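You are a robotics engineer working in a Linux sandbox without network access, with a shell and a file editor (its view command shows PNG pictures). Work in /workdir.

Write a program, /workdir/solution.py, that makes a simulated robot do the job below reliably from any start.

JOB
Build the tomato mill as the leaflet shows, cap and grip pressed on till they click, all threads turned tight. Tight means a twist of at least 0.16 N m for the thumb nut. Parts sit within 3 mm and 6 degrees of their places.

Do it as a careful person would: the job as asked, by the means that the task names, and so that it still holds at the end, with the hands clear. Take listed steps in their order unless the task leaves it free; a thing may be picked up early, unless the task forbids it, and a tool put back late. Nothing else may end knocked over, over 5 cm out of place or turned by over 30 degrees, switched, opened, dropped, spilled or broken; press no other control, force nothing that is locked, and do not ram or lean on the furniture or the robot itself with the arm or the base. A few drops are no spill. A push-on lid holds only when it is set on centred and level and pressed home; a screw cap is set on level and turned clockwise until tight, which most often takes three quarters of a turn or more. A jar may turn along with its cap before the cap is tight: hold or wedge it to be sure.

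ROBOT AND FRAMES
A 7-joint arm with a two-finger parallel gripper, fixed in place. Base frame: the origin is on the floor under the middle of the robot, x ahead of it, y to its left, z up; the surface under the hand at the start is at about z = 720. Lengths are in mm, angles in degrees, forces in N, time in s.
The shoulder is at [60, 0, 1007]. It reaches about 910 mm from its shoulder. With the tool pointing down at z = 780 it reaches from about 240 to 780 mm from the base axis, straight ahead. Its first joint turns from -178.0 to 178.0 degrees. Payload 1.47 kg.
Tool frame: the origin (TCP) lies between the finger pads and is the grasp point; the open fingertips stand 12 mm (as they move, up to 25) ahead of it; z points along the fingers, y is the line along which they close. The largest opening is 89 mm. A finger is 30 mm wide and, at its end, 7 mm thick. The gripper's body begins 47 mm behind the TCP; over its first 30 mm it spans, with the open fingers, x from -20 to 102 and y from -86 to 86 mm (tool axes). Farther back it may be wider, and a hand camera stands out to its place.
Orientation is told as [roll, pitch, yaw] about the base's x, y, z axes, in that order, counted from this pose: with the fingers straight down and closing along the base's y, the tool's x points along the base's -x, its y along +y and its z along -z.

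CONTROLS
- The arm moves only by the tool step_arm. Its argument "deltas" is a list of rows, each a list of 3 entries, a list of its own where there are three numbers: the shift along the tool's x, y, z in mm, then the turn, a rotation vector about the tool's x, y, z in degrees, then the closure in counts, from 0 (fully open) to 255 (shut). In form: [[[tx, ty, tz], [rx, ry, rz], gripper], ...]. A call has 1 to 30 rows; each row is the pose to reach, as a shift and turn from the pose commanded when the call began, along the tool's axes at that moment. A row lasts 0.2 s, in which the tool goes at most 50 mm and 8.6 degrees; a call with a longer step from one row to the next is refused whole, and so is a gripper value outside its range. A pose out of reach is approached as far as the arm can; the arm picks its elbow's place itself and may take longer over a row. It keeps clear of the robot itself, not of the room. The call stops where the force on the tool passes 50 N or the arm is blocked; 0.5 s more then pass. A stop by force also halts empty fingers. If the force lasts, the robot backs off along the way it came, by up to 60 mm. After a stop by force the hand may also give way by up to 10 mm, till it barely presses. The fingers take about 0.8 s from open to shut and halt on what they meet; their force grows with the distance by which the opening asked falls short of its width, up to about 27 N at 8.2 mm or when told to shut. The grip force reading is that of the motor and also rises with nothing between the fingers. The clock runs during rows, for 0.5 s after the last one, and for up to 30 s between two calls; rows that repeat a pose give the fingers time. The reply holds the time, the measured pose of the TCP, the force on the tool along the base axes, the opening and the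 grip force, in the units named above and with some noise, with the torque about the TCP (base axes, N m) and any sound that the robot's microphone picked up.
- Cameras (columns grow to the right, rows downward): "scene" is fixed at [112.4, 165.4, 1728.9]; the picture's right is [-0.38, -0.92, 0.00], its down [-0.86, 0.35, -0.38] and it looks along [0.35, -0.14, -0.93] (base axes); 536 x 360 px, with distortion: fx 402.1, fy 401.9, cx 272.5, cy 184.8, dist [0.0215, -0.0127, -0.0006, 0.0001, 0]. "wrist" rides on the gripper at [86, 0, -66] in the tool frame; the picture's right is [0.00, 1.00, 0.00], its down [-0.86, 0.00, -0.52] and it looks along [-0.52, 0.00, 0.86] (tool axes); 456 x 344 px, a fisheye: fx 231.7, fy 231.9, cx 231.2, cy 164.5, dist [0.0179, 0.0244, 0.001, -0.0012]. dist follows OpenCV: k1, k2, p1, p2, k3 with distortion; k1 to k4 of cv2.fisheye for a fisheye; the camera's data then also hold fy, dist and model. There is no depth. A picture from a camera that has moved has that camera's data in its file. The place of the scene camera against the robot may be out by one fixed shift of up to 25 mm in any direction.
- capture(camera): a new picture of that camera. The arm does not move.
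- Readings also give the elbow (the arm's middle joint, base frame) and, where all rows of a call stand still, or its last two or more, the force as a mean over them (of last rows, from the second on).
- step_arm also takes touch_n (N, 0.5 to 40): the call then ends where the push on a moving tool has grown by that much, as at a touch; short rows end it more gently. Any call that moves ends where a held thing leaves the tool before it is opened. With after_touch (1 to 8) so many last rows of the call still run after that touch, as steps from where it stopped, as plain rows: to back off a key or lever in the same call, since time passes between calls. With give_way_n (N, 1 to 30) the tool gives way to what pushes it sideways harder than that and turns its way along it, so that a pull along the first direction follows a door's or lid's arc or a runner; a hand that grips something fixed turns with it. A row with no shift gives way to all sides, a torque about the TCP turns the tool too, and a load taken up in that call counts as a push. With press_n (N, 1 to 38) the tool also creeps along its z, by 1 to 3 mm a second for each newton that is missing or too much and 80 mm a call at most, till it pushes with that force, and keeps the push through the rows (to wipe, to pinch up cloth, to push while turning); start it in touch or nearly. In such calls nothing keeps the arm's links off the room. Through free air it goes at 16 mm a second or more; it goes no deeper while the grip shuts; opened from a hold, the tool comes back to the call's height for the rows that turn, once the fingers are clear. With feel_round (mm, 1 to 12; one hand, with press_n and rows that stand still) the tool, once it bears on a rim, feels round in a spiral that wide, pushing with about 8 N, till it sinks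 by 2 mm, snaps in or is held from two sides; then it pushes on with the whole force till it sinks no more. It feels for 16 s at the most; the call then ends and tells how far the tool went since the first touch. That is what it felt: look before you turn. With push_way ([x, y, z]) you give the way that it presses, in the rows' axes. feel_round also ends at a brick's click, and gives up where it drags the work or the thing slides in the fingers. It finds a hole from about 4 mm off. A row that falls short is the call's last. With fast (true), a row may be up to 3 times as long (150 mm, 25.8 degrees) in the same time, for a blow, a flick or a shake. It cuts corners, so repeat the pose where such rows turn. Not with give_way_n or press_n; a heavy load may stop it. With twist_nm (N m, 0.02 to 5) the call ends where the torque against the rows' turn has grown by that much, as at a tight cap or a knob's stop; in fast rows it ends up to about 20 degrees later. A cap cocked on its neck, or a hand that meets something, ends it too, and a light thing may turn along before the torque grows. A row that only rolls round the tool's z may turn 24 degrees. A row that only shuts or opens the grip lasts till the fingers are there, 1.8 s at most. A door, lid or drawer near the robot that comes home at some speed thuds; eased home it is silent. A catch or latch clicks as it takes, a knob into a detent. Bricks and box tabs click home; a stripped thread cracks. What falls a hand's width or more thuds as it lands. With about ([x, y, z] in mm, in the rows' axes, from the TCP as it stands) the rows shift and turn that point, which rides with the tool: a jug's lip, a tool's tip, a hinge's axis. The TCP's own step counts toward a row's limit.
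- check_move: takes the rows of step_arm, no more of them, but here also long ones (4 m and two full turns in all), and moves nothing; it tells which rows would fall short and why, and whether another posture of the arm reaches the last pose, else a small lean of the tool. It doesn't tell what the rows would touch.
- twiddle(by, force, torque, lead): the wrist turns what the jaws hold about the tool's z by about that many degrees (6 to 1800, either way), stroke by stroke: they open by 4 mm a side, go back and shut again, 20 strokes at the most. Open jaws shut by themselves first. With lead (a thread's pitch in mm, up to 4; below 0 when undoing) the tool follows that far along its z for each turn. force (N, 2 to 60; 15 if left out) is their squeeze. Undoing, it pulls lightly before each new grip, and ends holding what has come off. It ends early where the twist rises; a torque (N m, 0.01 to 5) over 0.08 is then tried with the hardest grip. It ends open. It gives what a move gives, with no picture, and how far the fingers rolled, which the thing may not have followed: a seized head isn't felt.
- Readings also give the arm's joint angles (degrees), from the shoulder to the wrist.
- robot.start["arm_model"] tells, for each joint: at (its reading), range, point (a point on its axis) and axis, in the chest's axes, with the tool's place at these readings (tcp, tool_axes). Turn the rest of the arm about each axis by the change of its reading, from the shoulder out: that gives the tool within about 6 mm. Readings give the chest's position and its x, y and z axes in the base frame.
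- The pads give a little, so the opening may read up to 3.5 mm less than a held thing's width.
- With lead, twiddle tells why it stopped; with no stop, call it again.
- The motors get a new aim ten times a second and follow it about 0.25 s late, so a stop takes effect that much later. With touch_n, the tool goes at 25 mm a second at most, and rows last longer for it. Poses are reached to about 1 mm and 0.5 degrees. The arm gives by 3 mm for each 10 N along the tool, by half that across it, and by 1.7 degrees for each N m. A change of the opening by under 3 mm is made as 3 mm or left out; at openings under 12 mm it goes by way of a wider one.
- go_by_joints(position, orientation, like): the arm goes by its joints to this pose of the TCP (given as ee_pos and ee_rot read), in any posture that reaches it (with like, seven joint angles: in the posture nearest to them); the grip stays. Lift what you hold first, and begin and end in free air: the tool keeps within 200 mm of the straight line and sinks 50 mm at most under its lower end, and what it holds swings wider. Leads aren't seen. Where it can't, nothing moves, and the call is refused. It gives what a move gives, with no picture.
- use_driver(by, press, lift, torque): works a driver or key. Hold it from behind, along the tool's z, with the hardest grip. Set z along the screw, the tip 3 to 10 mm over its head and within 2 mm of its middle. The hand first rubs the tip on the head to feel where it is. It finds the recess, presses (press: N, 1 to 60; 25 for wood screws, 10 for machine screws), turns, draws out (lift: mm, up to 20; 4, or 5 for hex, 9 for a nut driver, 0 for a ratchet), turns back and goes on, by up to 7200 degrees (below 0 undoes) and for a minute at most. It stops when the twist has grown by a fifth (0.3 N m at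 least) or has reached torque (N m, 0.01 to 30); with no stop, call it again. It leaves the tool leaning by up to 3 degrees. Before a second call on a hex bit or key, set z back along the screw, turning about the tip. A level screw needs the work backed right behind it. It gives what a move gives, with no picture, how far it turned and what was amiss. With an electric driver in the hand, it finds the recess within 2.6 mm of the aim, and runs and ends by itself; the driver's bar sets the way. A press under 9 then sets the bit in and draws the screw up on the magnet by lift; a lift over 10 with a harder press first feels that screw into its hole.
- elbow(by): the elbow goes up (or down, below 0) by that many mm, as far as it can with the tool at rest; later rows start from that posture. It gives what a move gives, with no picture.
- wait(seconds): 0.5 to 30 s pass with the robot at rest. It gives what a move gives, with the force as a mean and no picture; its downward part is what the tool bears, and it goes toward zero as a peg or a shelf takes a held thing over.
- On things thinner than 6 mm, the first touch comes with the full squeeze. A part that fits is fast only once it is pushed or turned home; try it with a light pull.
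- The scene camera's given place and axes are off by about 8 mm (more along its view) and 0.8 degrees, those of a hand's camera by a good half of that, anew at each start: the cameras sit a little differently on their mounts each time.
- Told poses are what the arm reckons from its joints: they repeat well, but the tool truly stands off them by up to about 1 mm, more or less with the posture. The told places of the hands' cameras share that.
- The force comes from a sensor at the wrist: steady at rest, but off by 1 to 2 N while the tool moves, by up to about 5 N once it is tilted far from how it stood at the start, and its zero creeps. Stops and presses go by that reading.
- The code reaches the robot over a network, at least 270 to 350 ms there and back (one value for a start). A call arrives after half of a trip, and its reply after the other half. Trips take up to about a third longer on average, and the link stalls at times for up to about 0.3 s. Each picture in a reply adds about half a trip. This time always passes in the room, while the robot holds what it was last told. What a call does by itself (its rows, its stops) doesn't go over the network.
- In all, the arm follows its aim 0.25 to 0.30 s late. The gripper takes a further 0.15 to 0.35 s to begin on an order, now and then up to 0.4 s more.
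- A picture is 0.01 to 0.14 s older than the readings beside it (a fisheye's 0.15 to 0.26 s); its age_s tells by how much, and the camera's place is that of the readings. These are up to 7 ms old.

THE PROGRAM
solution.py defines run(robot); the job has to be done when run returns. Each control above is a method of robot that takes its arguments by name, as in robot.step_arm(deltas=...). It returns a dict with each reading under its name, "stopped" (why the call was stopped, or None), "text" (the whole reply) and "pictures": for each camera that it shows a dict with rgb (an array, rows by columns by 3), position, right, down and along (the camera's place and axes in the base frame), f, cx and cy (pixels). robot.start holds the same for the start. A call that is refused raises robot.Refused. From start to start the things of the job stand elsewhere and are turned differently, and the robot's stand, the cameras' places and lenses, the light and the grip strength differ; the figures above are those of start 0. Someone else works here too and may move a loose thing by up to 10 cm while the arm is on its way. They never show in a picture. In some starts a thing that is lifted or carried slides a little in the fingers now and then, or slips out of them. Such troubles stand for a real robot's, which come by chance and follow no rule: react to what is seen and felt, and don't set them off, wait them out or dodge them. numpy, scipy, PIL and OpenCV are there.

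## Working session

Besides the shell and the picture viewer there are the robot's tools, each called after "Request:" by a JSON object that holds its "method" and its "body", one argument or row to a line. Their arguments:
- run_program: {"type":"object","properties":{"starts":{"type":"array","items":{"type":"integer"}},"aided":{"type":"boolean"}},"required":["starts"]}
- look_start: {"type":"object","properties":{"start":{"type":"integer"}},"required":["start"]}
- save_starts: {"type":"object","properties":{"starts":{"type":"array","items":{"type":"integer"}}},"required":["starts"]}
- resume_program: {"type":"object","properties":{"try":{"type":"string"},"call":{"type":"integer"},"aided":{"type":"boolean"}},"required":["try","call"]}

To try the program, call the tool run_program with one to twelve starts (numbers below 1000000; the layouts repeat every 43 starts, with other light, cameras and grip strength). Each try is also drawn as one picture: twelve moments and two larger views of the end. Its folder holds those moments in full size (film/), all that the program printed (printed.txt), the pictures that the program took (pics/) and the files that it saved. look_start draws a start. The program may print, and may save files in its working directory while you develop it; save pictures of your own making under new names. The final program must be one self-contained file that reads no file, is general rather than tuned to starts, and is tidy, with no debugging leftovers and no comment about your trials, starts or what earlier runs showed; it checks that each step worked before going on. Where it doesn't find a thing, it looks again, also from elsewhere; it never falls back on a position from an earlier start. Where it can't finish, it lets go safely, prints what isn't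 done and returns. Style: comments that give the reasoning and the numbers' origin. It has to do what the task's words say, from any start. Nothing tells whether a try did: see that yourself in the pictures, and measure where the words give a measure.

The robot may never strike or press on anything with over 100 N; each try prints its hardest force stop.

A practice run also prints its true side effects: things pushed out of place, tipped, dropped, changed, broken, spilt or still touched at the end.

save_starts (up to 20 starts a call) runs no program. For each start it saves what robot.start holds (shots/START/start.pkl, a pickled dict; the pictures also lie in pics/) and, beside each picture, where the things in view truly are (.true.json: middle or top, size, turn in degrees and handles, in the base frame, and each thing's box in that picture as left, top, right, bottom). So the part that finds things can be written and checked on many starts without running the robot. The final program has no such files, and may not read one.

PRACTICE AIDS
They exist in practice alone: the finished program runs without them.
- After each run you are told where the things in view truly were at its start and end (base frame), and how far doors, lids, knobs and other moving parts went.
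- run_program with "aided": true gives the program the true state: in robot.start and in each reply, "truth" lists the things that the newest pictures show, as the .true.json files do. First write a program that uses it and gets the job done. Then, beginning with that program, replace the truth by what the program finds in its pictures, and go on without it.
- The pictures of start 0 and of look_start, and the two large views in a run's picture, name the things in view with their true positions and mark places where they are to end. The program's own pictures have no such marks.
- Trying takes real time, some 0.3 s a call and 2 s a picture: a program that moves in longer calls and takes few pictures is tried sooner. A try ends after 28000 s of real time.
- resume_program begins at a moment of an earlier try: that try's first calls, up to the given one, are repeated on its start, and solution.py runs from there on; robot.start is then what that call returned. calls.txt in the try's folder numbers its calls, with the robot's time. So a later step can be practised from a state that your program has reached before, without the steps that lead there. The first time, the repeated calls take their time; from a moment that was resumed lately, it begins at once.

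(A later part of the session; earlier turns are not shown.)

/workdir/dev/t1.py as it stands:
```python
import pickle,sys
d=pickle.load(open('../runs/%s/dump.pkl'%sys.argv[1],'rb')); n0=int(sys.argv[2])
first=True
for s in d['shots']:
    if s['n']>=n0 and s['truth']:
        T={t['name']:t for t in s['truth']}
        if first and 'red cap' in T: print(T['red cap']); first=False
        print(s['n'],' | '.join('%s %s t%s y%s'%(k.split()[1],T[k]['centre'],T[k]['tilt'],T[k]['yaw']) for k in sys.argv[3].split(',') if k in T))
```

```bash
cd /workdir/dev; cat src/80_build*
```

```text
# ---------------------------------------------------------------- the leaflet's steps

class Step(NamedTuple):
    kind: str
    on: str             # the part that guides it
    height: float       # of its origin over the table; the grip's over the crank's
    entry: float        # this far above its place it first meets its guide
    aside: float = 0    # from the guide's axis
    proud: float = 0    # it stays this far above its place till it is turned or pressed home


# In the leaflet's order; the heights follow from the parts' sizes.
STEPS = [
    Step('bowl', 'stand', 12.5, 5),
    Step('hopper', 'stand', 67.4, 60),
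    Step('sieve', 'hopper', 71, 12),
    Step('paddle', 'sieve', 74.5, 20),
    Step('weight', 'paddle', 108.3, 91),
    Step('sleeve', 'stand', 133, 44, aside=-POST),
    Step('sleeve', 'stand', 133, 44, aside=POST),
    Step('bar', 'stand', 153, 45),
    Step('bush', 'paddle', 154.2, 45),
    Step('nut', 'stand', 163, 14, aside=-POST, proud=8),
    Step('nut', 'stand', 163, 14, aside=POST, proud=8),
    Step('crank', 'paddle', 176.5, 23),
    Step('cap', 'paddle', 190.3, 10, proud=2),
    Step('grip', 'crank', 9.2, 24, aside=60, proud=3),
]
CRANK, GRIP = STEPS[-3], STEPS[-1]
# A guide holds its part to about 1 mm and pictures show it to about 2; a part that is caught is 8 mm off or more.
SEATED = 3.5
CLICKS = 'snap', 'click'


class Builder(Handler):
    """Puts the parts in their places."""

    astray = False      # the mill was not seen where it was thought to be

    def built(self, kind):
        return next(thing for thing in self.mill if thing.kind == kind)

    def goals(self, step):
        """The poses in which the part may end. The leaflet has the paddle's gap, and so the crank, under the bar."""
        guide = self.built(step.on).pose
        period = {'paddle': 180, 'hopper': 180, 'bar': 180, 'crank': 360}.get(step.kind, 15)
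        if step.kind == 'grip':     # the crank droops on its square, and its pin with it
            place = guide @ Pose((step.aside, 0, step.height))
        else:
            place = upright([*guide(X * step.aside)[:2], self.stand.pose.p[2] + step.height],
                            (guide if step.kind == 'crank' else self.stand.pose).yaw)
        return [place @ upright((0, 0, 0), a) for a in range(0, 360, period)]

    def goal_near(self, step, pose):
        return min(self.goals(step), key=lambda goal: twist(goal, pose))

    def fit_holds(self, kind):
        """The holds with which a part can go on the mill.

        A nut is turned about the tool's axis. Else a leaning hand is less exact; the weight needs it to pass the shaft.
        """
        lean = {'nut': 0, 'weight': 45}.get(kind, 30)
        return [hold for hold in holds(kind)
                if not hold.makeshift and abs(hold.lean) <= lean and (lean or norm(hold.tool.p[:2]) < 0.1)]

    def fetch(self, step):
        """Get the part into the hand, held so that it can go on the mill; gives the pose that it is to have there."""
        for _ in range(5):
            thing, views = self.find(step.kind)
            placed = Thing(thing.kind, self.resting(thing))
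            for starts in [alike(thing.kind, placed.pose)] + [roughly(placed)] * (thing.kind not in SMALL):
                plan = self.planner.plan(self.fit_holds(step.kind), step.kind, starts, self.goals(step),
                                         step.entry + HOVER, self.but(thing))
                if plan:
                    self.take(thing, views, plan)
                    return plan.goal
            if not self.rearrange(thing, views):
                near = [t for t in self.loose() if t is not thing and t.distance(thing.middle[None]) < 60]
                near.sort(key=lambda t: t.distance(thing.middle[None]))
                if not any((views := self.locate(other)) and self.rearrange(other, views) for other in near):
                    self.planner.failed.clear()
                    self.disown(thing)
                    break
        raise Trouble(f'no way to take the {step.kind}')

    def see_mill(self, views):
        """Bring the mill as a whole onto the pictures. It is where it was, unless they clearly say otherwise."""
        before, fits = [thing.pose for thing in self.mill], []
        views = [view for view in views if sum(len(view.outline(t, self.things)[0]) for t in self.mill[:3]) > 60]
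        if not views:       # the part in the hand hides it
            return
        for spread, reaches in (((0.15, 0.15, 0.08, 0.001, 0.001, 0.1), (3, 2, 1.5)),
                                ((5, 5, 0.08, 0.001, 0.001, 3), (12, 9, 6, 4, 3, 2, 1.5))):
            fit([self.mill], views, self.things, spread, reaches)
            score = max(agreement(thing, views[-1:], self.things) for thing in self.mill[:3])
            fits.append((score, [thing.pose for thing in self.mill]))
            if fits[0][0] > 2 * SURE:
                break
        score, poses = fits[-1] if fits[-1][0] > fits[0][0] + 0.1 else fits[0]
        for thing, pose in zip(self.mill, poses if score > SURE else before):
            thing.pose = pose
        if score <= SURE:
            self.astray = True
            raise Trouble('the mill is not where it was')

    def find_mill(self):
        """Look for the mill from above, within the 10 cm by which someone may have moved it."""
        for arc in ARCS:
            found = identify('stand', self.sweep(*arc), self.but(*self.mill), self.stand.middle, 130)
            for pose in [stand.pose for stand, _ in found[:1]] + [self.stand.pose]:
                pose = min(alike('stand', pose), key=lambda one: twist(one, self.stand.pose))
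                move = pose @ self.stand.pose.inverse()
                for thing in self.mill:
                    thing.pose = move @ thing.pose
                views = self.look_at(self.stand, 3)
                fit([self.mill], views, self.things, LEVEL, (14, 10, 7, 5, 3, 2, 1.5))
                if agreement(self.stand, views, self.things) > SURE:
                    self.astray = False
                    return
        raise Impasse('the mill is not to be found')

    def see_guide(self, step, views):
        """Sieve, paddle and crank have some play in the mill."""
        guide = self.built(step.on)
        if step.on in ('sieve', 'paddle', 'crank'):
            spread = (0.3, 0.3, 0.05, 0.1, 2 if step.on == 'crank' else 0.1, 4)
            fit([[guide]], views, self.things, spread, (5, 3, 2, 1.5), guide.pose.R, guide.pose.p)

    def look_aslant(self, step, goal):
        """A picture of part and mill with the hand turned aside, which tells what one from in line with it cannot."""
        high, options = max(step.entry + HOVER, TABLE + 200 - goal.p[2]), []       # the posts end 177 mm over the table
        for k, angle in enumerate((70, -70, 45, -45, 0)):
            tool = (goal @ self.in_hand.inverse()).turned(turn(Z * angle), goal.p).shifted(Z * high)
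            ease = self.planner.ease([tool], self.things)
            if ease is not None and self.clear(tool, self.kinematics.inverse(tool), 7):
                options.append((ease - k // 2, tool))
        if not options:
            return []
        self.go(max(options, key=lambda option: option[0])[1])
        views = [self.see_in_hand()]
        self.see_mill(views)
        return views

    def aim(self, step, goal):
        """Look at part and mill from two sides and wait over the place; gives the part's goal as seen from there."""
        views = self.look_aslant(step, goal)
        for _ in range(3):
            goal = (self.best_goal([self.goal_near(step, goal)], 6, step.entry, TOUCHING)
                    or self.best_goal(self.goals(step), 6, step.entry, TOUCHING))
            if goal is None or step.kind == 'nut' and (self.in_hand.tilt < 177 or norm(self.in_hand.p[:2]) > 2):
                break
            tool = goal @ self.in_hand.inverse()
            self.go(tool.shifted(goal.axis * (step.entry + HOVER)))
            views = views[:1] + [self.see_in_hand()]
            self.see_mill(views)
            self.see_guide(step, views)
            goal = self.goal_near(step, goal)
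            seen = goal @ self.in_hand.inverse()
            if norm(seen.p - tool.p) < 3 and twist(seen, tool) < 2.5:
                return goal
        raise Trouble(f'the {step.kind} sits badly in the hand')

    def lower(self, step, goal):
        """Let the part down over its guide; True if it gets as far as it can go without force."""
        arm, seat, up = self.arm, goal @ self.in_hand.inverse(), goal.axis
        self.check(arm.line(seat.shifted(up * (step.entry + 5))))
        heights = [np.inf] * 2
        enough = step.proud + np.clip((step.entry - step.proud) / 3, 2.4, 6)    # well past where it can catch
        while True:
            arm.sink(seat, up)
            self.check_grip()
            heights.append((arm.pose.p - seat.p) @ up)
            if heights[-1] < enough:
                return True
            if heights[-1] > heights[-3] - 4:       # two goes at it have brought nothing
                break
            arm.press(8, 2, up, feel_round=3)
        self.check(arm.line(arm.aim.shifted(up * (step.entry + HOVER - heights[-1])), 2.5, touch_n=12))
        return False

    def tap(self, step, goal):
        """Like `lower`, for the grip.

        A push of 8 N on the crank's pin would lever the cap off, and feeling round would drag the crank along.
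        So the grip is tried lightly, at places that spiral out like a sunflower's seeds to 3 mm.
        """
        arm, up = self.arm, goal.axis
        for k in range(15):
            seat = (goal @ self.in_hand.inverse()).shifted(goal.R @ turn(Z * 137.5 * k) @ X * 0.8 * np.sqrt(k))
            self.check(arm.line(seat.shifted(up * (step.entry + 4)), 10))
            if arm.line(seat.shifted(up * (step.entry - 8)), 0.7, touch_n=2.5, give_way_n=1.5):
                arm.line(arm.aim.shifted(-up * (step.entry - 10)), 0.8, touch_n=2.5, give_way_n=1.5)
                return True     # once let go, it slides down the rest of the pin
            self.check_grip()
            self.check(arm.line(arm.aim.shifted(up * (step.entry + 4 - (arm.aim.p - seat.p) @ up))))
        return False

    def insert(self, step, goal):
        """Put the part in the hand on the mill and let go of it; True if it needs nothing more."""
        for _ in range(3):
            goal = self.aim(step, goal)
            if (self.tap if step is GRIP else self.lower)(step, goal):
                home = self.screw() if step.kind == 'nut' else not step.proud
                self.let_go()
                return home
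        raise Trouble(f'the {step.kind} does not go on')

    def screw(self):
        """Some 6.5 turns of the 1.25 mm thread, up to half as much again as the 0.16 N m that count as tight."""
        with contextlib.suppress(self.robot.Refused):
            for _ in range(6):
                if not self.arm.read(self.robot.twiddle(by=1440, force=15, torque=0.24, lead=1.25)):
                    return 'torque asked' in self.arm.stopped
        return False

    def tighten(self, nut):
        """Take hold again of a nut that is on its post; True if it gets tight."""
        self.regrip(nut, self.fit_holds('nut'))
        tight = self.screw()
        self.let_go()
        return tight

    def regrip(self, thing, choice, swing=0):
        """Take hold of a part on the mill, so that the hand can go this far round the mill's axis with it."""
        others, hub = self.but(thing), self.built('paddle').pose.p
        for hold in choice:
            places = [pose for pose in alike(thing.kind, thing.pose) if self.planner.ease(
                [(pose @ hold.tool).turned(turn(Z * a), hub) for a in (0, swing / 2, swing)], others) is not None]
            if place := self.planner.best(hold.tool, hold.width, hold.width + 15, places, 0, others, 0):
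                return self.grasp(thing, place @ hold.tool, Plan(hold, place @ hold.tool, hold.width + 15, place))
        raise Trouble(f'no way to take the {thing.kind} again')

    def press(self, thing):
        """Push cap or grip with the shut fingertips, harder and harder; True if it clicks."""
        arm, up, others = self.arm, thing.pose.axis, self.but(thing)
        hold = Pose(Z * (2 * thing.shape.middle[2] + tip_reach(0)), DOWN)
        place = self.planner.best(hold, 0, 0, alike(thing.kind, thing.pose), 0, others, 0)
        if not place:
            raise Trouble(f'no way to press the {thing.kind}')
        top = place @ hold
        arm.jaws(0)
        self.go(top.shifted(up * 15))
        arm.line(top.shifted(-up * 4), 1.2, touch_n=2)
        clicked = arm.hears(*CLICKS)    # one that came at a mere touch counts, but the part gets the full push anyway
        for force in (10, 14, 18, 24, 30):      # push fits take 30 N at most
            arm.press(force, 8, up)
            if arm.hears(*CLICKS):
                clicked = True
                break
        arm.press(1.5, 10, up)      # to ease off: the arm has given by a good 10 mm
        self.check(arm.line(top.shifted(up * 30), 5))
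        return clicked

    def swing(self, grip, angle):
        """Take the grip and turn the crank by it. Let go, it falls back by its 2.5 degrees of play on the square."""
        arm, hub, play = self.arm, self.built('paddle').pose.p, np.copysign(2.5, angle)
        self.regrip(grip, self.fit_holds('grip'), angle + play)
        start = arm.aim
        arm.step([start.turned(turn(Z * a), hub) for a in np.linspace(0, angle + play, 30)], touch_n=10)
        self.check_grip()
        gone = turn_of(arm.pose.R @ start.R.T)[2] - play
        self.let_go()
        for thing in (self.built('paddle'), self.built('crank')):
            thing.pose = thing.pose.turned(turn(Z * gone), hub)
        grip.pose = self.goal_near(GRIP, grip.pose)

    def pinch(self, grip):
        """Squeeze grip and crank together between the fingers; True if it clicks.

        A push from above would tip the crank, which then levers the cap off. To leave room for
        a finger under it, the crank is swung off the bar.
        """
        arm, crank, options = self.arm, self.built('crank'), []
        level, others = upright(self.goals(CRANK)[0].p, crank.pose.yaw), self.but(crank, grip)
        for angle, way, side in itertools.product((0, 45, -45, 65, -65, 90, -90), range(75, 286, 15), (90, -90)):
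            # Crank and grip are 48 mm high together; the fingertips go 9 mm past their middle.
            tool = level @ backed(Pose((60, 0, 24.5), turn(Z * way) @ turn(Y * 90) @ turn(Z * side)), tip_reach(48) - 9)
            way_in = [backed(tool, d).turned(turn(Z * angle), level.p) for d in (0, 20, STAND_OFF)]
            if min(room(pose, 64, others) for pose in way_in) > 3:
                if (ease := self.planner.ease(way_in, others)) is not None:
                    options.append((ease - abs(angle) / 100, angle, crank.pose.inverse() @ tool))
        if not options:
            return False
        _, angle, hold = max(options, key=lambda option: option[0])
        if angle:
            self.swing(grip, angle)
        tool = crank.pose @ hold
        arm.jaws(64)
        self.go(backed(tool, STAND_OFF))
        self.check(arm.line(tool, 2.5, touch_n=4))
        arm.jaws(0)
        arm.wait(1)
        arm.jaws(64)
        self.check(arm.line(backed(tool, STAND_OFF), 5))
        self.rise(1020)
        return arm.hears(*CLICKS)

    def mend_cap(self):
        """Press the cap again if it was heard to pop off. If it has snapped back by itself, it does not click."""
        if 'pop' in self.arm.sounds:
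            self.arm.hears(*CLICKS)
            self.press(self.built('cap'))
            self.arm.hears('pop')

    def fasten(self, thing):
        """Turn or press home a part that is on its guide; True if that was felt or heard."""
        if thing.kind == 'nut':
            return self.tighten(thing)
        if thing.kind == 'grip':
            self.mend_cap()
        return thing.kind == 'grip' and self.pinch(thing) or self.press(thing)

    def inspect(self, step, thing):
        """How high over its place is the part? None if it is not on its guide: then it is loose again, or lost."""
        thing.pose = self.goal_near(step, thing.pose)
        self.things = self.but(thing) + [thing]     # even one that slipped out may have dropped onto its guide
        self.arm.jaws(WIDEST)
        views = self.look_at(thing)
        self.see_mill(views)
        if step.kind == 'grip':
            self.see_guide(step, views)
        goal, fits = self.goal_near(step, thing.pose), []
        spread = (2, 2, 2, 0.02, 3 if step.kind == 'crank' else 0.02, 0.02 if step.kind in SMALL else 4)
        for height in np.arange(0, step.proud + 1, 4):
            thing.pose = goal @ Pose(Z * height)
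            fit([[thing]], views, self.things, spread, (6, 4, 3, 2, 1.5), goal.R, goal.p)
            fits.append((agreement(thing, views, self.things), thing.pose))
        score, thing.pose = max(fits, key=lambda pair: pair[0])
        off = goal.local(thing.pose.p)
        if score > SURE and norm(off[:2]) < SEATED and -SEATED < off[2] < step.proud + SEATED:
            return off[2]
        if not self.make_out(thing, views):
            self.things.remove(thing)
        return None

    def do(self, step):
        """One step of the leaflet, tried till the pictures show it done.

        `thing` is the part once it has been fetched; `home` tells whether it is turned or pressed as far as needed.
        """
        thing, goes, home, trouble, patience = None, 0, False, None, 16
        self.planner.failed.clear()
        self.mirages.clear()
        self.arm.sounds = ''
        while (patience := patience - 1) > 0:
            try:
                if self.held and (goes != 1 or self.astray):    # a hold is worth a second go, not a third
                    thing = None
                    self.put_aside()
                if self.astray:
                    self.find_mill()
                if thing is None:
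                    goes = 0
                    goal, thing = self.fetch(step), self.held
                if self.held:
                    goes, home = goes + 1, not step.proud
                    home = self.insert(step, self.goal_near(step, goal))
                height = self.inspect(step, thing)
                if height is None:
                    thing, trouble = None, f'the {step.kind} does not stay in its place'
                elif home and height < SEATED:
                    return self.mill.append(thing)
                else:
                    trouble = f'the {step.kind} does not go home'
                    home = self.fasten(thing)
            except (Trouble, self.robot.Refused) as error:
                trouble, patience = str(error), patience - 7 * isinstance(error, Impasse)
                self.withdraw()
                if thing and thing not in self.things + [self.held] and norm((self.arm.pose.p - goal.p)[:2]) > 130:
                    thing = None    # it slipped out, and too far from its guide to have dropped onto it
        raise Trouble(trouble)

    def finish(self):
        """Leave the crank along the bar, as the leaflet shows it, and the cap fast."""
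        crank, grip, trouble = self.built('crank'), self.built('grip'), 'the crank does not stay along the bar'
        for _ in range(6):
            try:
                self.mend_cap()
                if abs(off := wrap(crank.pose.yaw - self.stand.pose.yaw, 180)) < 2.5:
                    return
                self.swing(grip, -off)
                if self.inspect(GRIP, grip) is None:
                    raise Trouble('the grip is not in its place')
            except (Trouble, self.robot.Refused) as error:
                trouble = error
                if self.held:
                    self.let_go()
                self.withdraw()
        raise Trouble(trouble)

    def leave(self):
        """Set down what is still in the hand, if need be right where it is, and lift the hand clear of the mill."""
        with contextlib.suppress(Trouble, self.robot.Refused):
            self.withdraw()
            if self.held:
                self.put_aside()
        with contextlib.suppress(Trouble, self.robot.Refused):
            if self.held:
                self.arm.line(self.arm.aim.shifted(Z * (TABLE - self.arm.aim.p[2])), 2.5, touch_n=3)
                self.let_go()
            self.rise(1040, touch_n=10)


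def run(robot):
    builder = Builder(robot)
    try:
        builder.survey()
        for step in STEPS:
            builder.do(step)
        builder.finish()
        print('The mill is built.')
    except (Trouble, robot.Refused) as trouble:
        left = [step.kind for step in STEPS[max(len(builder.mill) - 1, 0):]]
        print(f'Not finished: {trouble}. Still to be fitted: {", ".join(left) or "nothing"}.')
    finally:
        builder.leave()
```

```bash
cd /workdir/runs; awk '$1=="#436"{f=1} f{print} $1=="#448"{exit}' 034_start385/log.txt | cut -c1-260; cd ../dev; python t1.py 034_start385 440 'red cap' 2>&1 | head -20; ls ../runs/034_start385/pics | sed -n 112,122p; sed -n 436,448p ../runs/034_start385/calls.txt | cut -c1-400
```

```text
  #436 1354s step1  p [548.4 220.8 757.5] F [-0.2 0.1 0.1] T [-0.06 0.01 -0.01] w 18.5 q [25 30 -1 113 1 37 1]  
  #437 1356s step5  p [548.6 221.1 802.6] F [0.0 0.1 -0.2] T [-0.05 0.02 -0.01] w 18.5 q [25 25 -1 112 0 42 2]  
  #438 1358s step4  p [548.6 220.6 959.5] F [-0.1 0.1 -0.1] T [-0.07 -0.01 -0.01] w 18.5 q [24 13 -0 102 0 65 2]  
  #439 1361s go_b  p [371.4 368.6 974.9] F [-0.2 -0.1 0.0] T [-0.02 0.00 -0.02] w 15.1 q [41 2 9 113 -0 65 -65]  
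  #440 picture 115
see_in_hand d [0.66 -6.96 8.67] rot [-0.0 24.3 0.0] sc 0.35 cap [364.7 366.2 946.8] tilt 24.1 yaw -64.7 err [-6.3 -4.8 -54.2] true tilt 3 yaw 43 (0.6s)
see_mill d [0.02 -0.55 0.01] sc 0.61 stand [370.5 367.3 807.9] tilt 0.0 yaw 135.7 err [-0.5 -0.7 -0.1] true tilt 0 yaw -44 (1.1s)
  #441 1366s go_b  p [384.6 371.2 981.6] F [-0.2 -0.3 -0.1] T [-0.02 0.00 -0.01] w 15.1 q [48 26 1 79 0 100 3]  
  #442 picture 116
see_in_hand d [-0.37 1.03 -0.83] rot [-0.0 -0.0 0.0] sc 0.20 cap [372.9 367.6 956.4] tilt 0.2 yaw -134.1 err [1.9 -3.4 -44.6] true tilt 3 yaw 43 (0.6s)
see_mill d [0.00 0.04 -0.05] sc 0.55 stand [370.5 367.3 807.8] tilt 0.0 yaw 135.7 err [-0.5 -0.7 -0.2] true tilt 0 yaw -44 (4.3s)
see_guide sc 0.59 paddle [371.5 368.2 856.5] tilt 0.1 yaw -45.8 err [0.5 0.2 0.5] true tilt 0 yaw -44 (0.2s)
  #443 1372s step1  p [382.9 371.9 958.1] F [0.1 -0.3 0.2] T [0.01 0.02 -0.02] w 15.1 q [48 26 1 83 0 96 3]  
  #444 1376s step12 {'touch_n': 6, 'give_way_n': 1.5} p [383.0 371.9 939.4] F [-0.2 -0.4 0.1] T [0.02 0.00 -0.02] w 15.1 q [48 26 1 85 0 93 3]  
   sunk to -3.6
lower cap True left [-0.3 0.2 -3.6] (0.0s)
  #445 1377s step1  p [383.0 371.9 939.3] F [-0.1 -0.4 0.1] T [0.02 0.02 -0.03] w 28.1 q [48 26 1 85 0 93 3]  
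  #446 1379s step4  p [388.9 377.3 957.3] F [0.0 -0.5 0.1] T [0.03 0.01 -0.03] w 28.1 q [47 28 2 80 0 96 3]  
  #447 1380s step1  p [397.4 386.5 985.1] F [0.0 -0.3 0.1] T [0.01 0.02 -0.02] w 28.1 q [47 30 2 71 0 103 3]  
  #448 1382s step1  p [397.4 386.5 985.3] F [0.0 -0.3 0.0] T [0.01 0.02 -0.02] w 88.8 q [47 30 2 71 0 103 3]  
{'name': 'red cap', 'centre': [371.0, 371.0, 1001.0], 'size': [19.0, 19.0, 16.0], 'yaw': 43.0, 'tilt': 3, 'foot_top_z': [993.0, 1010.0]}
440 cap [371.0, 371.0, 1001.0] t3 y43.0
442 cap [393.0, 380.0, 1004.0] t26 y-30.0
450 cap [396.0, 389.0, 828.0] t100 y53.0
452 cap [396.0, 389.0, 828.0] t100 y53.0
454 cap [396.0, 389.0, 828.0] t100 y53.0
456 cap [396.0, 389.0, 828.0] t100 y53.0
458 cap [396.0, 389.0, 828.0] t100 y53.0
460 cap [396.0, 389.0, 828.0] t100 y53.0
462 cap [396.0, 389.0, 828.0] t100 y53.0
466 cap [396.0, 389.0, 828.0] t100 y53.0
468 cap [396.0, 389.0, 828.0] t100 y53.0
472 cap [396.0, 389.0, 828.0] t100 y53.0
475 cap [396.0, 389.0, 828.0] t100 y53.0
477 cap [396.0, 389.0, 828.0] t100 y53.0
480 cap [396.0, 389.0, 828.0] t100 y53.0
489 cap [396.0, 389.0, 828.0] t100 y53.0
491 cap [396.0, 389.0, 828.0] t100 y53.0
495 cap [396.0, 389.0, 828.0] t100 y53.0
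504 cap [396.0, 389.0, 828.0] t100 y53.0
227_wrist.png
230_wrist.json
230_wrist.png
235_wrist.json
235_wrist.png
238_wrist.json
238_wrist.png
248_wrist.json
248_wrist.png
254_wrist.json
254_wrist.png
436 1353.6 s step_arm
437 1355.5 s step_arm
438 1358.5 s step_arm
439 1360.9 s go_by_joints
440 1361.2 s capture
441 1365.9 s go_by_joints
442 1366.2 s capture
443 1372.5 s step_arm
444 1375.7 s step_arm
445 1377.1 s step_arm
446 1378.7 s step_arm
447 1379.9 s step_arm
448 1381.7 s step_arm
```

```bash
cd /workdir/dev; cat src/75_hands* src/70_work*
```

```text
# ---------------------------------------------------------------- taking and setting down

# At these tilts a large part stays put; both tables follow from the outlines.
STABLE = {'crank': [0, 90], 'hopper': [0, 72], 'paddle': [0, 35]}
# From these tilts a part falls upright; from 25 degrees if it is not listed.
TIPS = {'grip': 15, 'bush': 15, 'paddle': 10, 'hopper': 40, 'sieve': 40, 'bowl': 40, 'bar': 55}
HOVER = 28.0    # a part waits this far above where it first touches, so that the camera sees both


class Handler(Worker):
    """Takes parts up, keeps an eye on them in the hand, and sets them down."""

    def take(self, thing, views, plan):
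        """Come near, see that the part is still there, close the fingers on it and lift it."""
        arm, planned = self.arm, self.resting(thing)
        arm.jaws(plan.opening)
        with self.planner.trying(plan.pick):
            self.go(backed(plan.pick, STAND_OFF))
        view, spread = self.look(), (3, 3, 3, 0.01, 0.01, 0.01 if thing.kind in SMALL else 3)
        fit([[thing]], views + [view], self.things, spread, (4, 2, 1.5))
        if agreement(thing, [view], self.things) < SURE / 2:
            thing.misses += 1
            raise Trouble(f'the {thing.kind} has been moved')
        with self.planner.trying(plan.pick):
            self.grasp(thing, self.resting(thing) @ planned.inverse() @ plan.pick, plan)
        if thing.kind == 'paddle' and planned.tilt < 3:     # it stood on a peg, which is as grey as the board
            self.things.append(Thing('peg', planned))
        self.check(arm.line(arm.aim.shifted(Z * LIFT), 10))

    def grasp(self, thing, pick, plan):
        """Feel in over the last 30 mm and close the fingers; the opening then has to be the part's width."""
        arm = self.arm
        if norm(backed(pick, STAND_OFF).p - arm.aim.p) > 10 or twist(pick, arm.aim) > 10:
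            arm.jaws(plan.opening)
            self.go(backed(pick, STAND_OFF))
        self.check(arm.line(backed(pick, 30)))
        if not arm.line(pick, 2.5, touch_n=5) and norm(arm.pose.p - pick.p) > 2.5:
            raise Trouble(f'the fingers met something on their way to the {thing.kind}')
        arm.jaws(0)
        if not max(plan.hold.width - 4.5, 1) < arm.width < plan.hold.width + 3:
            arm.jaws(plan.opening)
            thing.misses += 1
            raise Trouble(f'the fingers did not close on the {thing.kind}')
        # The pads centre the part between them; a round wall they centre along their width too.
        missed = arm.pose.local(pick.p) * [thing.kind not in ('bowl', 'hopper'), 0, 1]
        self.held, self.in_hand, self.span = thing, plan.hold.tool.inverse().shifted(missed), arm.width
        self.things.remove(thing)

    def check_grip(self):
        if self.slipped():
            kind, self.held = self.held.kind, None
            raise Trouble(f'the {kind} has slipped out')

    def see_in_hand(self):
        """A picture, which also tells how the part sits between the fingers now.

        One picture cannot tell nearer from higher. Unless the part has clearly slid, its place
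        across the pads is known better from how it was taken, and only its height is put right.
        """
        self.check_grip()
        view = self.look()
        (seen,), view.load = view.load, []
        closing, pinch = view.tool.R[:, 1], view.tool(Z * 15)
        axes = np.array([unit(np.cross(closing, Z)), unit(closing * [1, 1, 0]), Z]).T

        def tried(spread, drop=0, pitch=0):
            one = Thing(seen.kind, seen.pose.turned(turn(closing * pitch), pinch).shifted(-Z * drop))
            fit([[one]], [view], self.things, spread, (8, 6, 4, 3, 2, 1.5), axes, pinch)
            return edge_agreement(one, [view], self.things), one

        sag = 0.02 if seen.kind in SMALL + ('sieve',) else 1.5    # only a large part shows a small lean
        firm = tried((0.05, 2, 3, sag, sag, 0.02))
        slid = max((tried((4, 2, 6, sag, 15, 0.02), drop, pitch) for drop in (0, 7) for pitch in (0, -12, 12, -30, 30)),
                   key=lambda pair: pair[0])
        score, seen = slid if slid[0] > firm[0] + 0.12 else firm
        if score < SURE / 2:
            raise Trouble(f'the {seen.kind} is not to be made out in the hand')
        self.in_hand, view.load = view.tool.inverse() @ seen.pose, [seen]
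        return view

    def let_go(self):
        """Open the fingers and draw them back; the part is then one of the things on the table."""
        arm, thing = self.arm, self.held
        thing.pose, self.held = arm.pose @ self.in_hand, None
        self.things.append(thing)
        arm.jaws(max(self.span + 9, 14))
        self.check(arm.line(backed(arm.aim, 20), 5))
        self.check(arm.line(backed(arm.aim, STAND_OFF - 20)))

    def free_place(self, thing):
        """The best free place on a board for a part: near it, in easy reach and away from the edges."""
        def cost(place):
            free = min(t.distance(place[None] + 15 * Z, 200) for t in self.but(thing, *boards)) - thing.shape.radius
            far = abs(norm((place - self.kinematics.shoulder)[:2]) - 480)
            return 8 * max(45 - free, 0) + max(110 - free, 0) + max(far - 90, 0) + norm(place - thing.middle) / 8

        boards = [t for t in self.things if t.kind == 'board']
        if not boards:
            raise Trouble('no board to put things on')
        spots = list(itertools.product(range(-75, 76, 25), range(-100, 101, 25), [10]))
        return min((board.pose(spot) for board in boards for spot in spots), key=cost)

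    def ways_to_put(self, thing, place):
        """Sets of poses for a part at this place, each with the tilt at which it comes to rest; the most useful first.

        Where the fingers are in the way, it may drop a little or be left to tip.
        """
        kind, axis = thing.kind, X if thing.kind in ('crank', 'hopper', 'bar') else Y
        rests = [0, 90, 180] if kind in SMALL else STABLE.get(kind, [0])
        for rest, tip, gap in itertools.product(rests, (0, 1), (0, 4)):
            tilt = rest + tip * (15 if rest else TIPS.get(kind, 25))
            yield rest, [rested(kind, turn(Z * yaw) @ turn(axis * lean), place, BOARD + gap).pose
                         for lean in {tilt, -tilt % 360} for yaw in range(0, 360, 20)]

    def set_down(self, goal):
        """Set the part in the hand on a board; by touch alone if it is not to be made out."""
        tool = goal @ self.in_hand.inverse()
        with self.planner.trying(tool):
            self.go(tool.shifted(Z * HOVER))
        self.check_grip()
        with contextlib.suppress(Trouble):
            self.see_in_hand()
        if twist(goal @ self.in_hand.inverse(), tool) > 3:
            raise Trouble(f'the {self.held.kind} has turned in the hand')
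        self.arm.line((goal @ self.in_hand.inverse()).shifted(-Z * 1.5), 1.2, touch_n=3)
        self.let_go()

    def best_goal(self, goals, opening, rise, least):
        """The best of these poses for the part as it sits in the hand, if the fingers are to open by this much."""
        tool = self.in_hand.inverse()
        return self.planner.best(tool, self.span, self.span + opening, goals, rise, self.things, least)

    def put_aside(self):
        """Get rid of the part in the hand, however it sits there: upright if that can be done, at worst as it hangs."""
        place = self.free_place(self.held)
        hanging = [[rested(self.held.kind, turn(Z * yaw) @ DOWN @ self.in_hand.R, place, BOARD + gap).pose
                    for yaw in range(0, 360, 30)] for gap in (0, 5, 12)]
        for goals in [goals for _, goals in self.ways_to_put(self.held, place)] + hanging:
            if goal := self.best_goal(goals, 8, HOVER, 0):
                return self.set_down(goal)
        raise Trouble(f'no place for the {self.held.kind}')

    def rearrange(self, thing, views):
        """Move a part that cannot be taken as needed to a free place, as near upright as can be. Could it be moved?"""
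        placed, place = Thing(thing.kind, self.resting(thing)), self.free_place(thing)
        for tilt, goals in self.ways_to_put(thing, place):
            gain = placed.pose.tilt - tilt
            if gain > 10 or gain > -12 and norm(place - thing.middle) > 40:
                for starts in (alike(thing.kind, placed.pose), roughly(placed)):
                    if plan := self.planner.plan(holds(thing.kind), thing.kind, starts, goals, HOVER, self.but(thing)):
                        self.take(thing, views, plan)
                        self.set_down(plan.goal)
                        return True
        return False


# ---------------------------------------------------------------- moving and looking

# Radius and height of the camera's arcs: over the work, over the far side, and over the near side.
ARCS = [(470, 1150), (640, 1100), (300, 1100)]


class Worker:
    """The arm and its camera, with what they know of the table."""

    def __init__(self, robot):
        self.robot, self.arm = robot, Arm(robot)
        self.camera = Camera(robot.start['pictures']['wrist'], self.arm.pose)
        self.kinematics = self.arm.kinematics
        self.planner = Planner(self.kinematics)
        self.things, self.mill = [], []     # all that is known to stand on the table; those of it that are built in
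        self.held = self.in_hand = None     # the part between the fingers; its pose in the tool frame
        self.mirages = []                   # what was taken for a part, but could not be seen or taken as one
        self.span = 0.0                     # the opening read when the fingers closed on it
        self.area = self.kinematics.shoulder + turn(Z * 30) @ (400 * X), 800    # all that the arm can reach

    def but(self, *things):
        return [t for t in self.things if t not in things]

    def loose(self, *kinds):
        return [t for t in self.but(*self.mill) if t.kind in (kinds or COUNT)]

    def slipped(self):
        """Have the fingers closed on where the part was? Their pads give by 3.5 mm at most."""
        return self.held and self.arm.width < max(self.span - 4.5, 1)

    def check(self, went):
        if not went:
            raise Trouble(f'a move was stopped ({self.arm.stopped})')

    def clear(self, tool, q, margin):
        """Are the hand, what it holds and the forearm clear of everything?"""
        if self.held:
            points, gap = (tool @ self.in_hand)(self.held.shape.skin(5)), margin + 2
            if points[:, 2].min() - TABLE < gap or any(t.distance(points, gap) < gap for t in self.things):
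                return False
        return room(tool, self.arm.width, self.things) >= margin and self.kinematics.clear(q, self.things)

    def straight(self, a, b, q):
        """Is the straight way from a to b within reach and clear? q are the joints at a."""
        for share in np.linspace(0, 1, int(max(norm(b.p - a.p) / 12, twist(a, b) / 6)) + 2)[1:]:
            tool = between(a, b, share)
            if (joints := self.kinematics.follow(tool, q)) is None or not self.clear(tool, joints, -1.0):
                return False
        return True

    def raised(self, tool, height, posture=None):
        """The pose lifted to this height, and drawn in or out as far as reach demands.

        With it come its joints, in the usual posture unless another is given.
        """
        tool = tool.shifted(Z * max(height - tool.p[2], 0))
        for _ in range(25):
            q = self.kinematics.inverse(tool) if posture is None else self.kinematics.follow(tool, posture)
            if q is not None:
                break
            out = tool(-WRIST * Z) - self.kinematics.shoulder
            tool = tool.shifted(unit(out * [1, 1, 0]) * (-15 if norm(out) > 450 else 15))
        return tool, q

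    def rise(self, height, **options):
        self.check(self.arm.line(self.raised(self.arm.aim, height, self.arm.q)[0], **options))

    def cross(self, goal):
        """Up as far as needed, over by the joints, and down to the goal; False if there is no such way.

        Rows let the elbow wander off to the side; this brings the arm back to the usual posture.
        """
        arm, kinematics, posture = self.arm, self.kinematics, self.kinematics.inverse(goal)
        floor = min(arm.aim.p[2], goal.p[2]) - 50       # lower down there may be things that are not known yet
        for height in (0, 800, 840, 880, 920, 960, 1000, 1040, 1080, 1120, 1200):
            (a, first), (b, last) = self.raised(arm.aim, height, arm.q), self.raised(goal, height, posture)
            if first is None or last is None:
                continue
            way = ((kinematics.forward(q)[0], q) for q in kinematics.way(first, last))
            if (all(tool.p[2] > floor and self.clear(tool, q, 7.0) for tool, q in way)
                    and self.straight(arm.aim, a, arm.q) and self.straight(b, goal, last)):
                break
        else:
            return False
        if norm(a.p - arm.aim.p) > 1:
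            self.check(arm.line(a))
        # Pieces of up to 60 degrees keep the joints' own way close to the one that was checked.
        pieces = int(np.abs((last - arm.q) * [1, 1, 1, 1, 1, 1, 0.4]).max() / 60) + 1
        for q in np.linspace(arm.q, last, pieces + 1)[1:-1]:
            self.check(arm.by_joints(kinematics.forward(q)[0], q))
        self.check(arm.by_joints(b, last))
        if norm(goal.p - b.p) > 1:
            self.check(arm.line(goal))
        if norm(goal.p - arm.pose.p) > 4:
            raise Trouble('the arm fell short')
        return True

    def go(self, goal):
        """Through free air to the goal; if need be by way of poses high over both ends."""
        if not self.cross(goal):
            for end in (self.arm.aim, goal):
                self.cross(self.raised(end, 1060)[0])
            if not self.cross(goal):
                raise Trouble('no clear way')

    def withdraw(self):
        """After trouble: back out of whatever the hand is in. A part that has slipped out is lost for now."""
        arm = self.arm
        arm.wait(0.5)
        if self.slipped():
            self.held = None
        for _ in range(8):
            if self.clear(arm.aim, arm.q, 7):
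                break
            arm.line(arm.aim.shifted(Z * 20) if self.held else backed(arm.aim, 20), 2.5, touch_n=12)

    def look(self):
        picture = self.robot.capture(camera='wrist')['pictures']['wrist']
        view = View(self.camera, picture['rgb'], self.arm.pose, self.arm.width)
        if self.held:
            view.load = [Thing(self.held.kind, view.tool @ self.in_hand)]
        return view

    def look_from(self, tools):
        """A picture from each of these poses, beginning at the nearer end."""
        turns = [np.abs(self.kinematics.inverse(tool) - self.arm.q).max() for tool in (tools[0], tools[-1])]
        views = []
        for tool in tools[::-1] if turns[1] < turns[0] else tools:
            self.go(tool)
            views.append(self.look())
        return views

    def look_at(self, thing, count=2):
        distance = 55 + 0.7 * thing.shape.radius
        return self.look_from(self.planner.viewpoints(self.camera, thing, distance, self.but(thing), count))

    def sweep(self, radius, height):
        """Five looks down on the table from an arc round the shoulder; the hand leans out of the picture."""
        tools = []
        for azimuth in np.linspace(-40, 100, 5):
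            outward = turn(Z * azimuth)
            tool = Pose(R=outward @ turn(-Y * 33) @ turn(Z * 180) @ DOWN)
            eye = self.kinematics.shoulder * [1, 1, 0] + outward[:, 0] * radius + Z * height
            tool, q = self.raised(tool.shifted(eye - tool(self.camera.mount.p)), 0)
            if q is not None and self.clear(tool, q, 10):
                tools.append(tool)
        return self.look_from(tools) if tools else []

    def survey(self):
        """Find the stand, calibrate the camera on it, and find everything else."""
        self.rise(1060)
        mount = self.camera.mount
        for arc in ARCS[:1] * 2 + ARCS[2:]:
            views = self.sweep(*arc)
            self.camera.balance(views)
            for stand, _ in identify('stand', views, [], *self.area)[:1]:
                self.things = [stand]
                close = self.look_at(stand, 3)
                stand.pose = upright([*stand.pose.p[:2], TABLE], stand.pose.yaw)
                reaches = 20, 14, 10, 7, 5, 3, 2, 1.5, 1.5      # a mount 10 mm off puts edges some 15 pixels off
                fit([[stand]], close + nearest(views, stand, 2), [], LEVEL, reaches, calibrate=True)
                if min(agreement(stand, [view], []) for view in close) > SURE:
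                    self.stand, self.mill = stand, [stand]
                    self.see_furniture(views + close)
                    return self.take_stock(views + close)
                self.camera.mount = mount
        raise Trouble('the stand is not to be found')

    def see_furniture(self, views):
        """The two boards, and the leaflet, which stands behind the work and faces the one who does it."""
        for _ in range(2):
            self.things += [board for board, _ in identify('board', views, self.things, *self.area)[:1]]
        board = self.things[-1].pose
        ahead = board.R[:, 1] * np.sign(board.R[:, 1] @ self.stand.middle)
        middle, facing = np.mean([t.middle for t in self.things], axis=0), round(heading(ahead)) - 90
        yaws = range(facing - 12, facing + 13, 4)
        for leaflet, _ in identify('leaflet', views, self.things, middle + 400 * ahead, 350, yaws)[:1]:
            leaflet.pose = leaflet.pose.shifted(-12 * ahead)     # to spare, as it is seen only from afar
            self.things.append(leaflet)

    def take_stock(self, views):
        """Forget loose parts that these pictures do not bear out, and add those that are missing."""
        for thing in self.loose():
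            if agreement(thing, nearest(views, thing, 2), self.things) < 0.1:
                self.things.remove(thing)
        for kind, count in COUNT.items():
            for _ in range(count - sum(t.kind == kind for t in self.things + [self.held] if t)):
                found = identify(kind, views, self.things, *self.area)
                self.things += [thing for thing, score in found if score > SURE / 2 and not self.disowned(thing)][:1]

    def disown(self, thing):
        self.things.remove(thing)
        self.mirages.append(thing)

    def disowned(self, thing):
        near = 10 + thing.shape.radius / 2
        return any(m.kind == thing.kind and norm(m.middle - thing.middle) < near for m in self.mirages)

    def find(self, kind):
        """A loose part of this kind, seen from close by just now, with those pictures."""
        known = sum(t.kind == kind for t in self.things) == COUNT[kind]     # else one may lie in the other's way
        for arc in [None] * known + ARCS + ARCS[:1]:
            if arc:
                self.take_stock(self.sweep(*arc))
            for thing in sorted(self.loose(kind), key=lambda t: t.pose.tilt):
                try:
                    if thing.misses < 3 and (views := self.locate(thing)):
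                        return thing, views
                except Trouble:
                    self.withdraw()
                self.disown(thing)
        self.mirages.clear()    # as nothing else is there, they are worth another look
        raise Impasse(f'the {kind} is not to be found')

    def make_out(self, thing, views, rounds=8):
        """Fit a loose part to close pictures; do they bear it out? What is hidden of it counts against it."""
        others = self.but(thing)
        best, score = settle(thing, views, others, rounds)
        shown, whole = (sum(len(view.outline(best, screens)[0]) for view in views) for screens in (others, []))
        if sure := score * min(1.2 * shown / (whole + 1), 1) > SURE:
            thing.pose = best.pose
            self.rest(thing, views)
        return sure

    def locate(self, thing):
        """Two close looks tell how a loose part lies; None if it is not there, nor moved to a place nearby."""
        for _ in range(3):
            views, others = self.look_at(thing), self.but(thing)
            if self.make_out(thing, views) and min(agreement(thing, [view], others) for view in views) > SURE / 2:
                for other in self.loose():      # the fingers have to get in between the part and those next to it
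                    if other is not thing and other.distance(thing.pose(thing.shape.skin(8))) < 45:
                        self.make_out(other, views, 3)
                return views
            found = identify(thing.kind, views[-1:], others, thing.middle, 130)
            if not found or found[0][1] < SURE:
                return None
            thing.pose = found[0][0].pose
        return None

    def rest(self, thing, views):
        """Put right what edges tell badly: which end is which, and whether the part stands or lies quite level."""
        others = self.but(thing)
        if (thing.kind in REVERSIBLE and thing.pose.axis[2] < 0
                or thing.kind in ('cap', 'grip') and wrong_end(thing, views)):
            thing.turn_over()
            fit([[thing]], views, others, FREE, (3, 2, 1.5))
        before, score, flat = thing.pose, agreement(thing, views, others), thing.kind in ('crank', 'bar')
        up = max([before.axis] + [before.R[:, 1], -before.R[:, 1]] * flat, key=lambda axis: axis[2])
        if flat or before.tilt < 6:     # from above, a roll of crank or bar about their length hardly shows
            thing.pose = before.turned(swing(up, Z), thing.middle)
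            thing.pose = self.resting(thing)
            fit([[thing]], views, others, (5, 5, 5, 0.01, 0.01, 5), (5, 3, 2, 1.5))
            if agreement(thing, views, others) < score - 0.08:
                thing.pose = before

    def resting(self, thing):
        """The thing's pose with its height taken from what it lies on, which is surer than pictures."""
        afloat = float_height(thing, self.things)
        return thing.pose.shifted(-Z * afloat * (abs(afloat) < 5))
```

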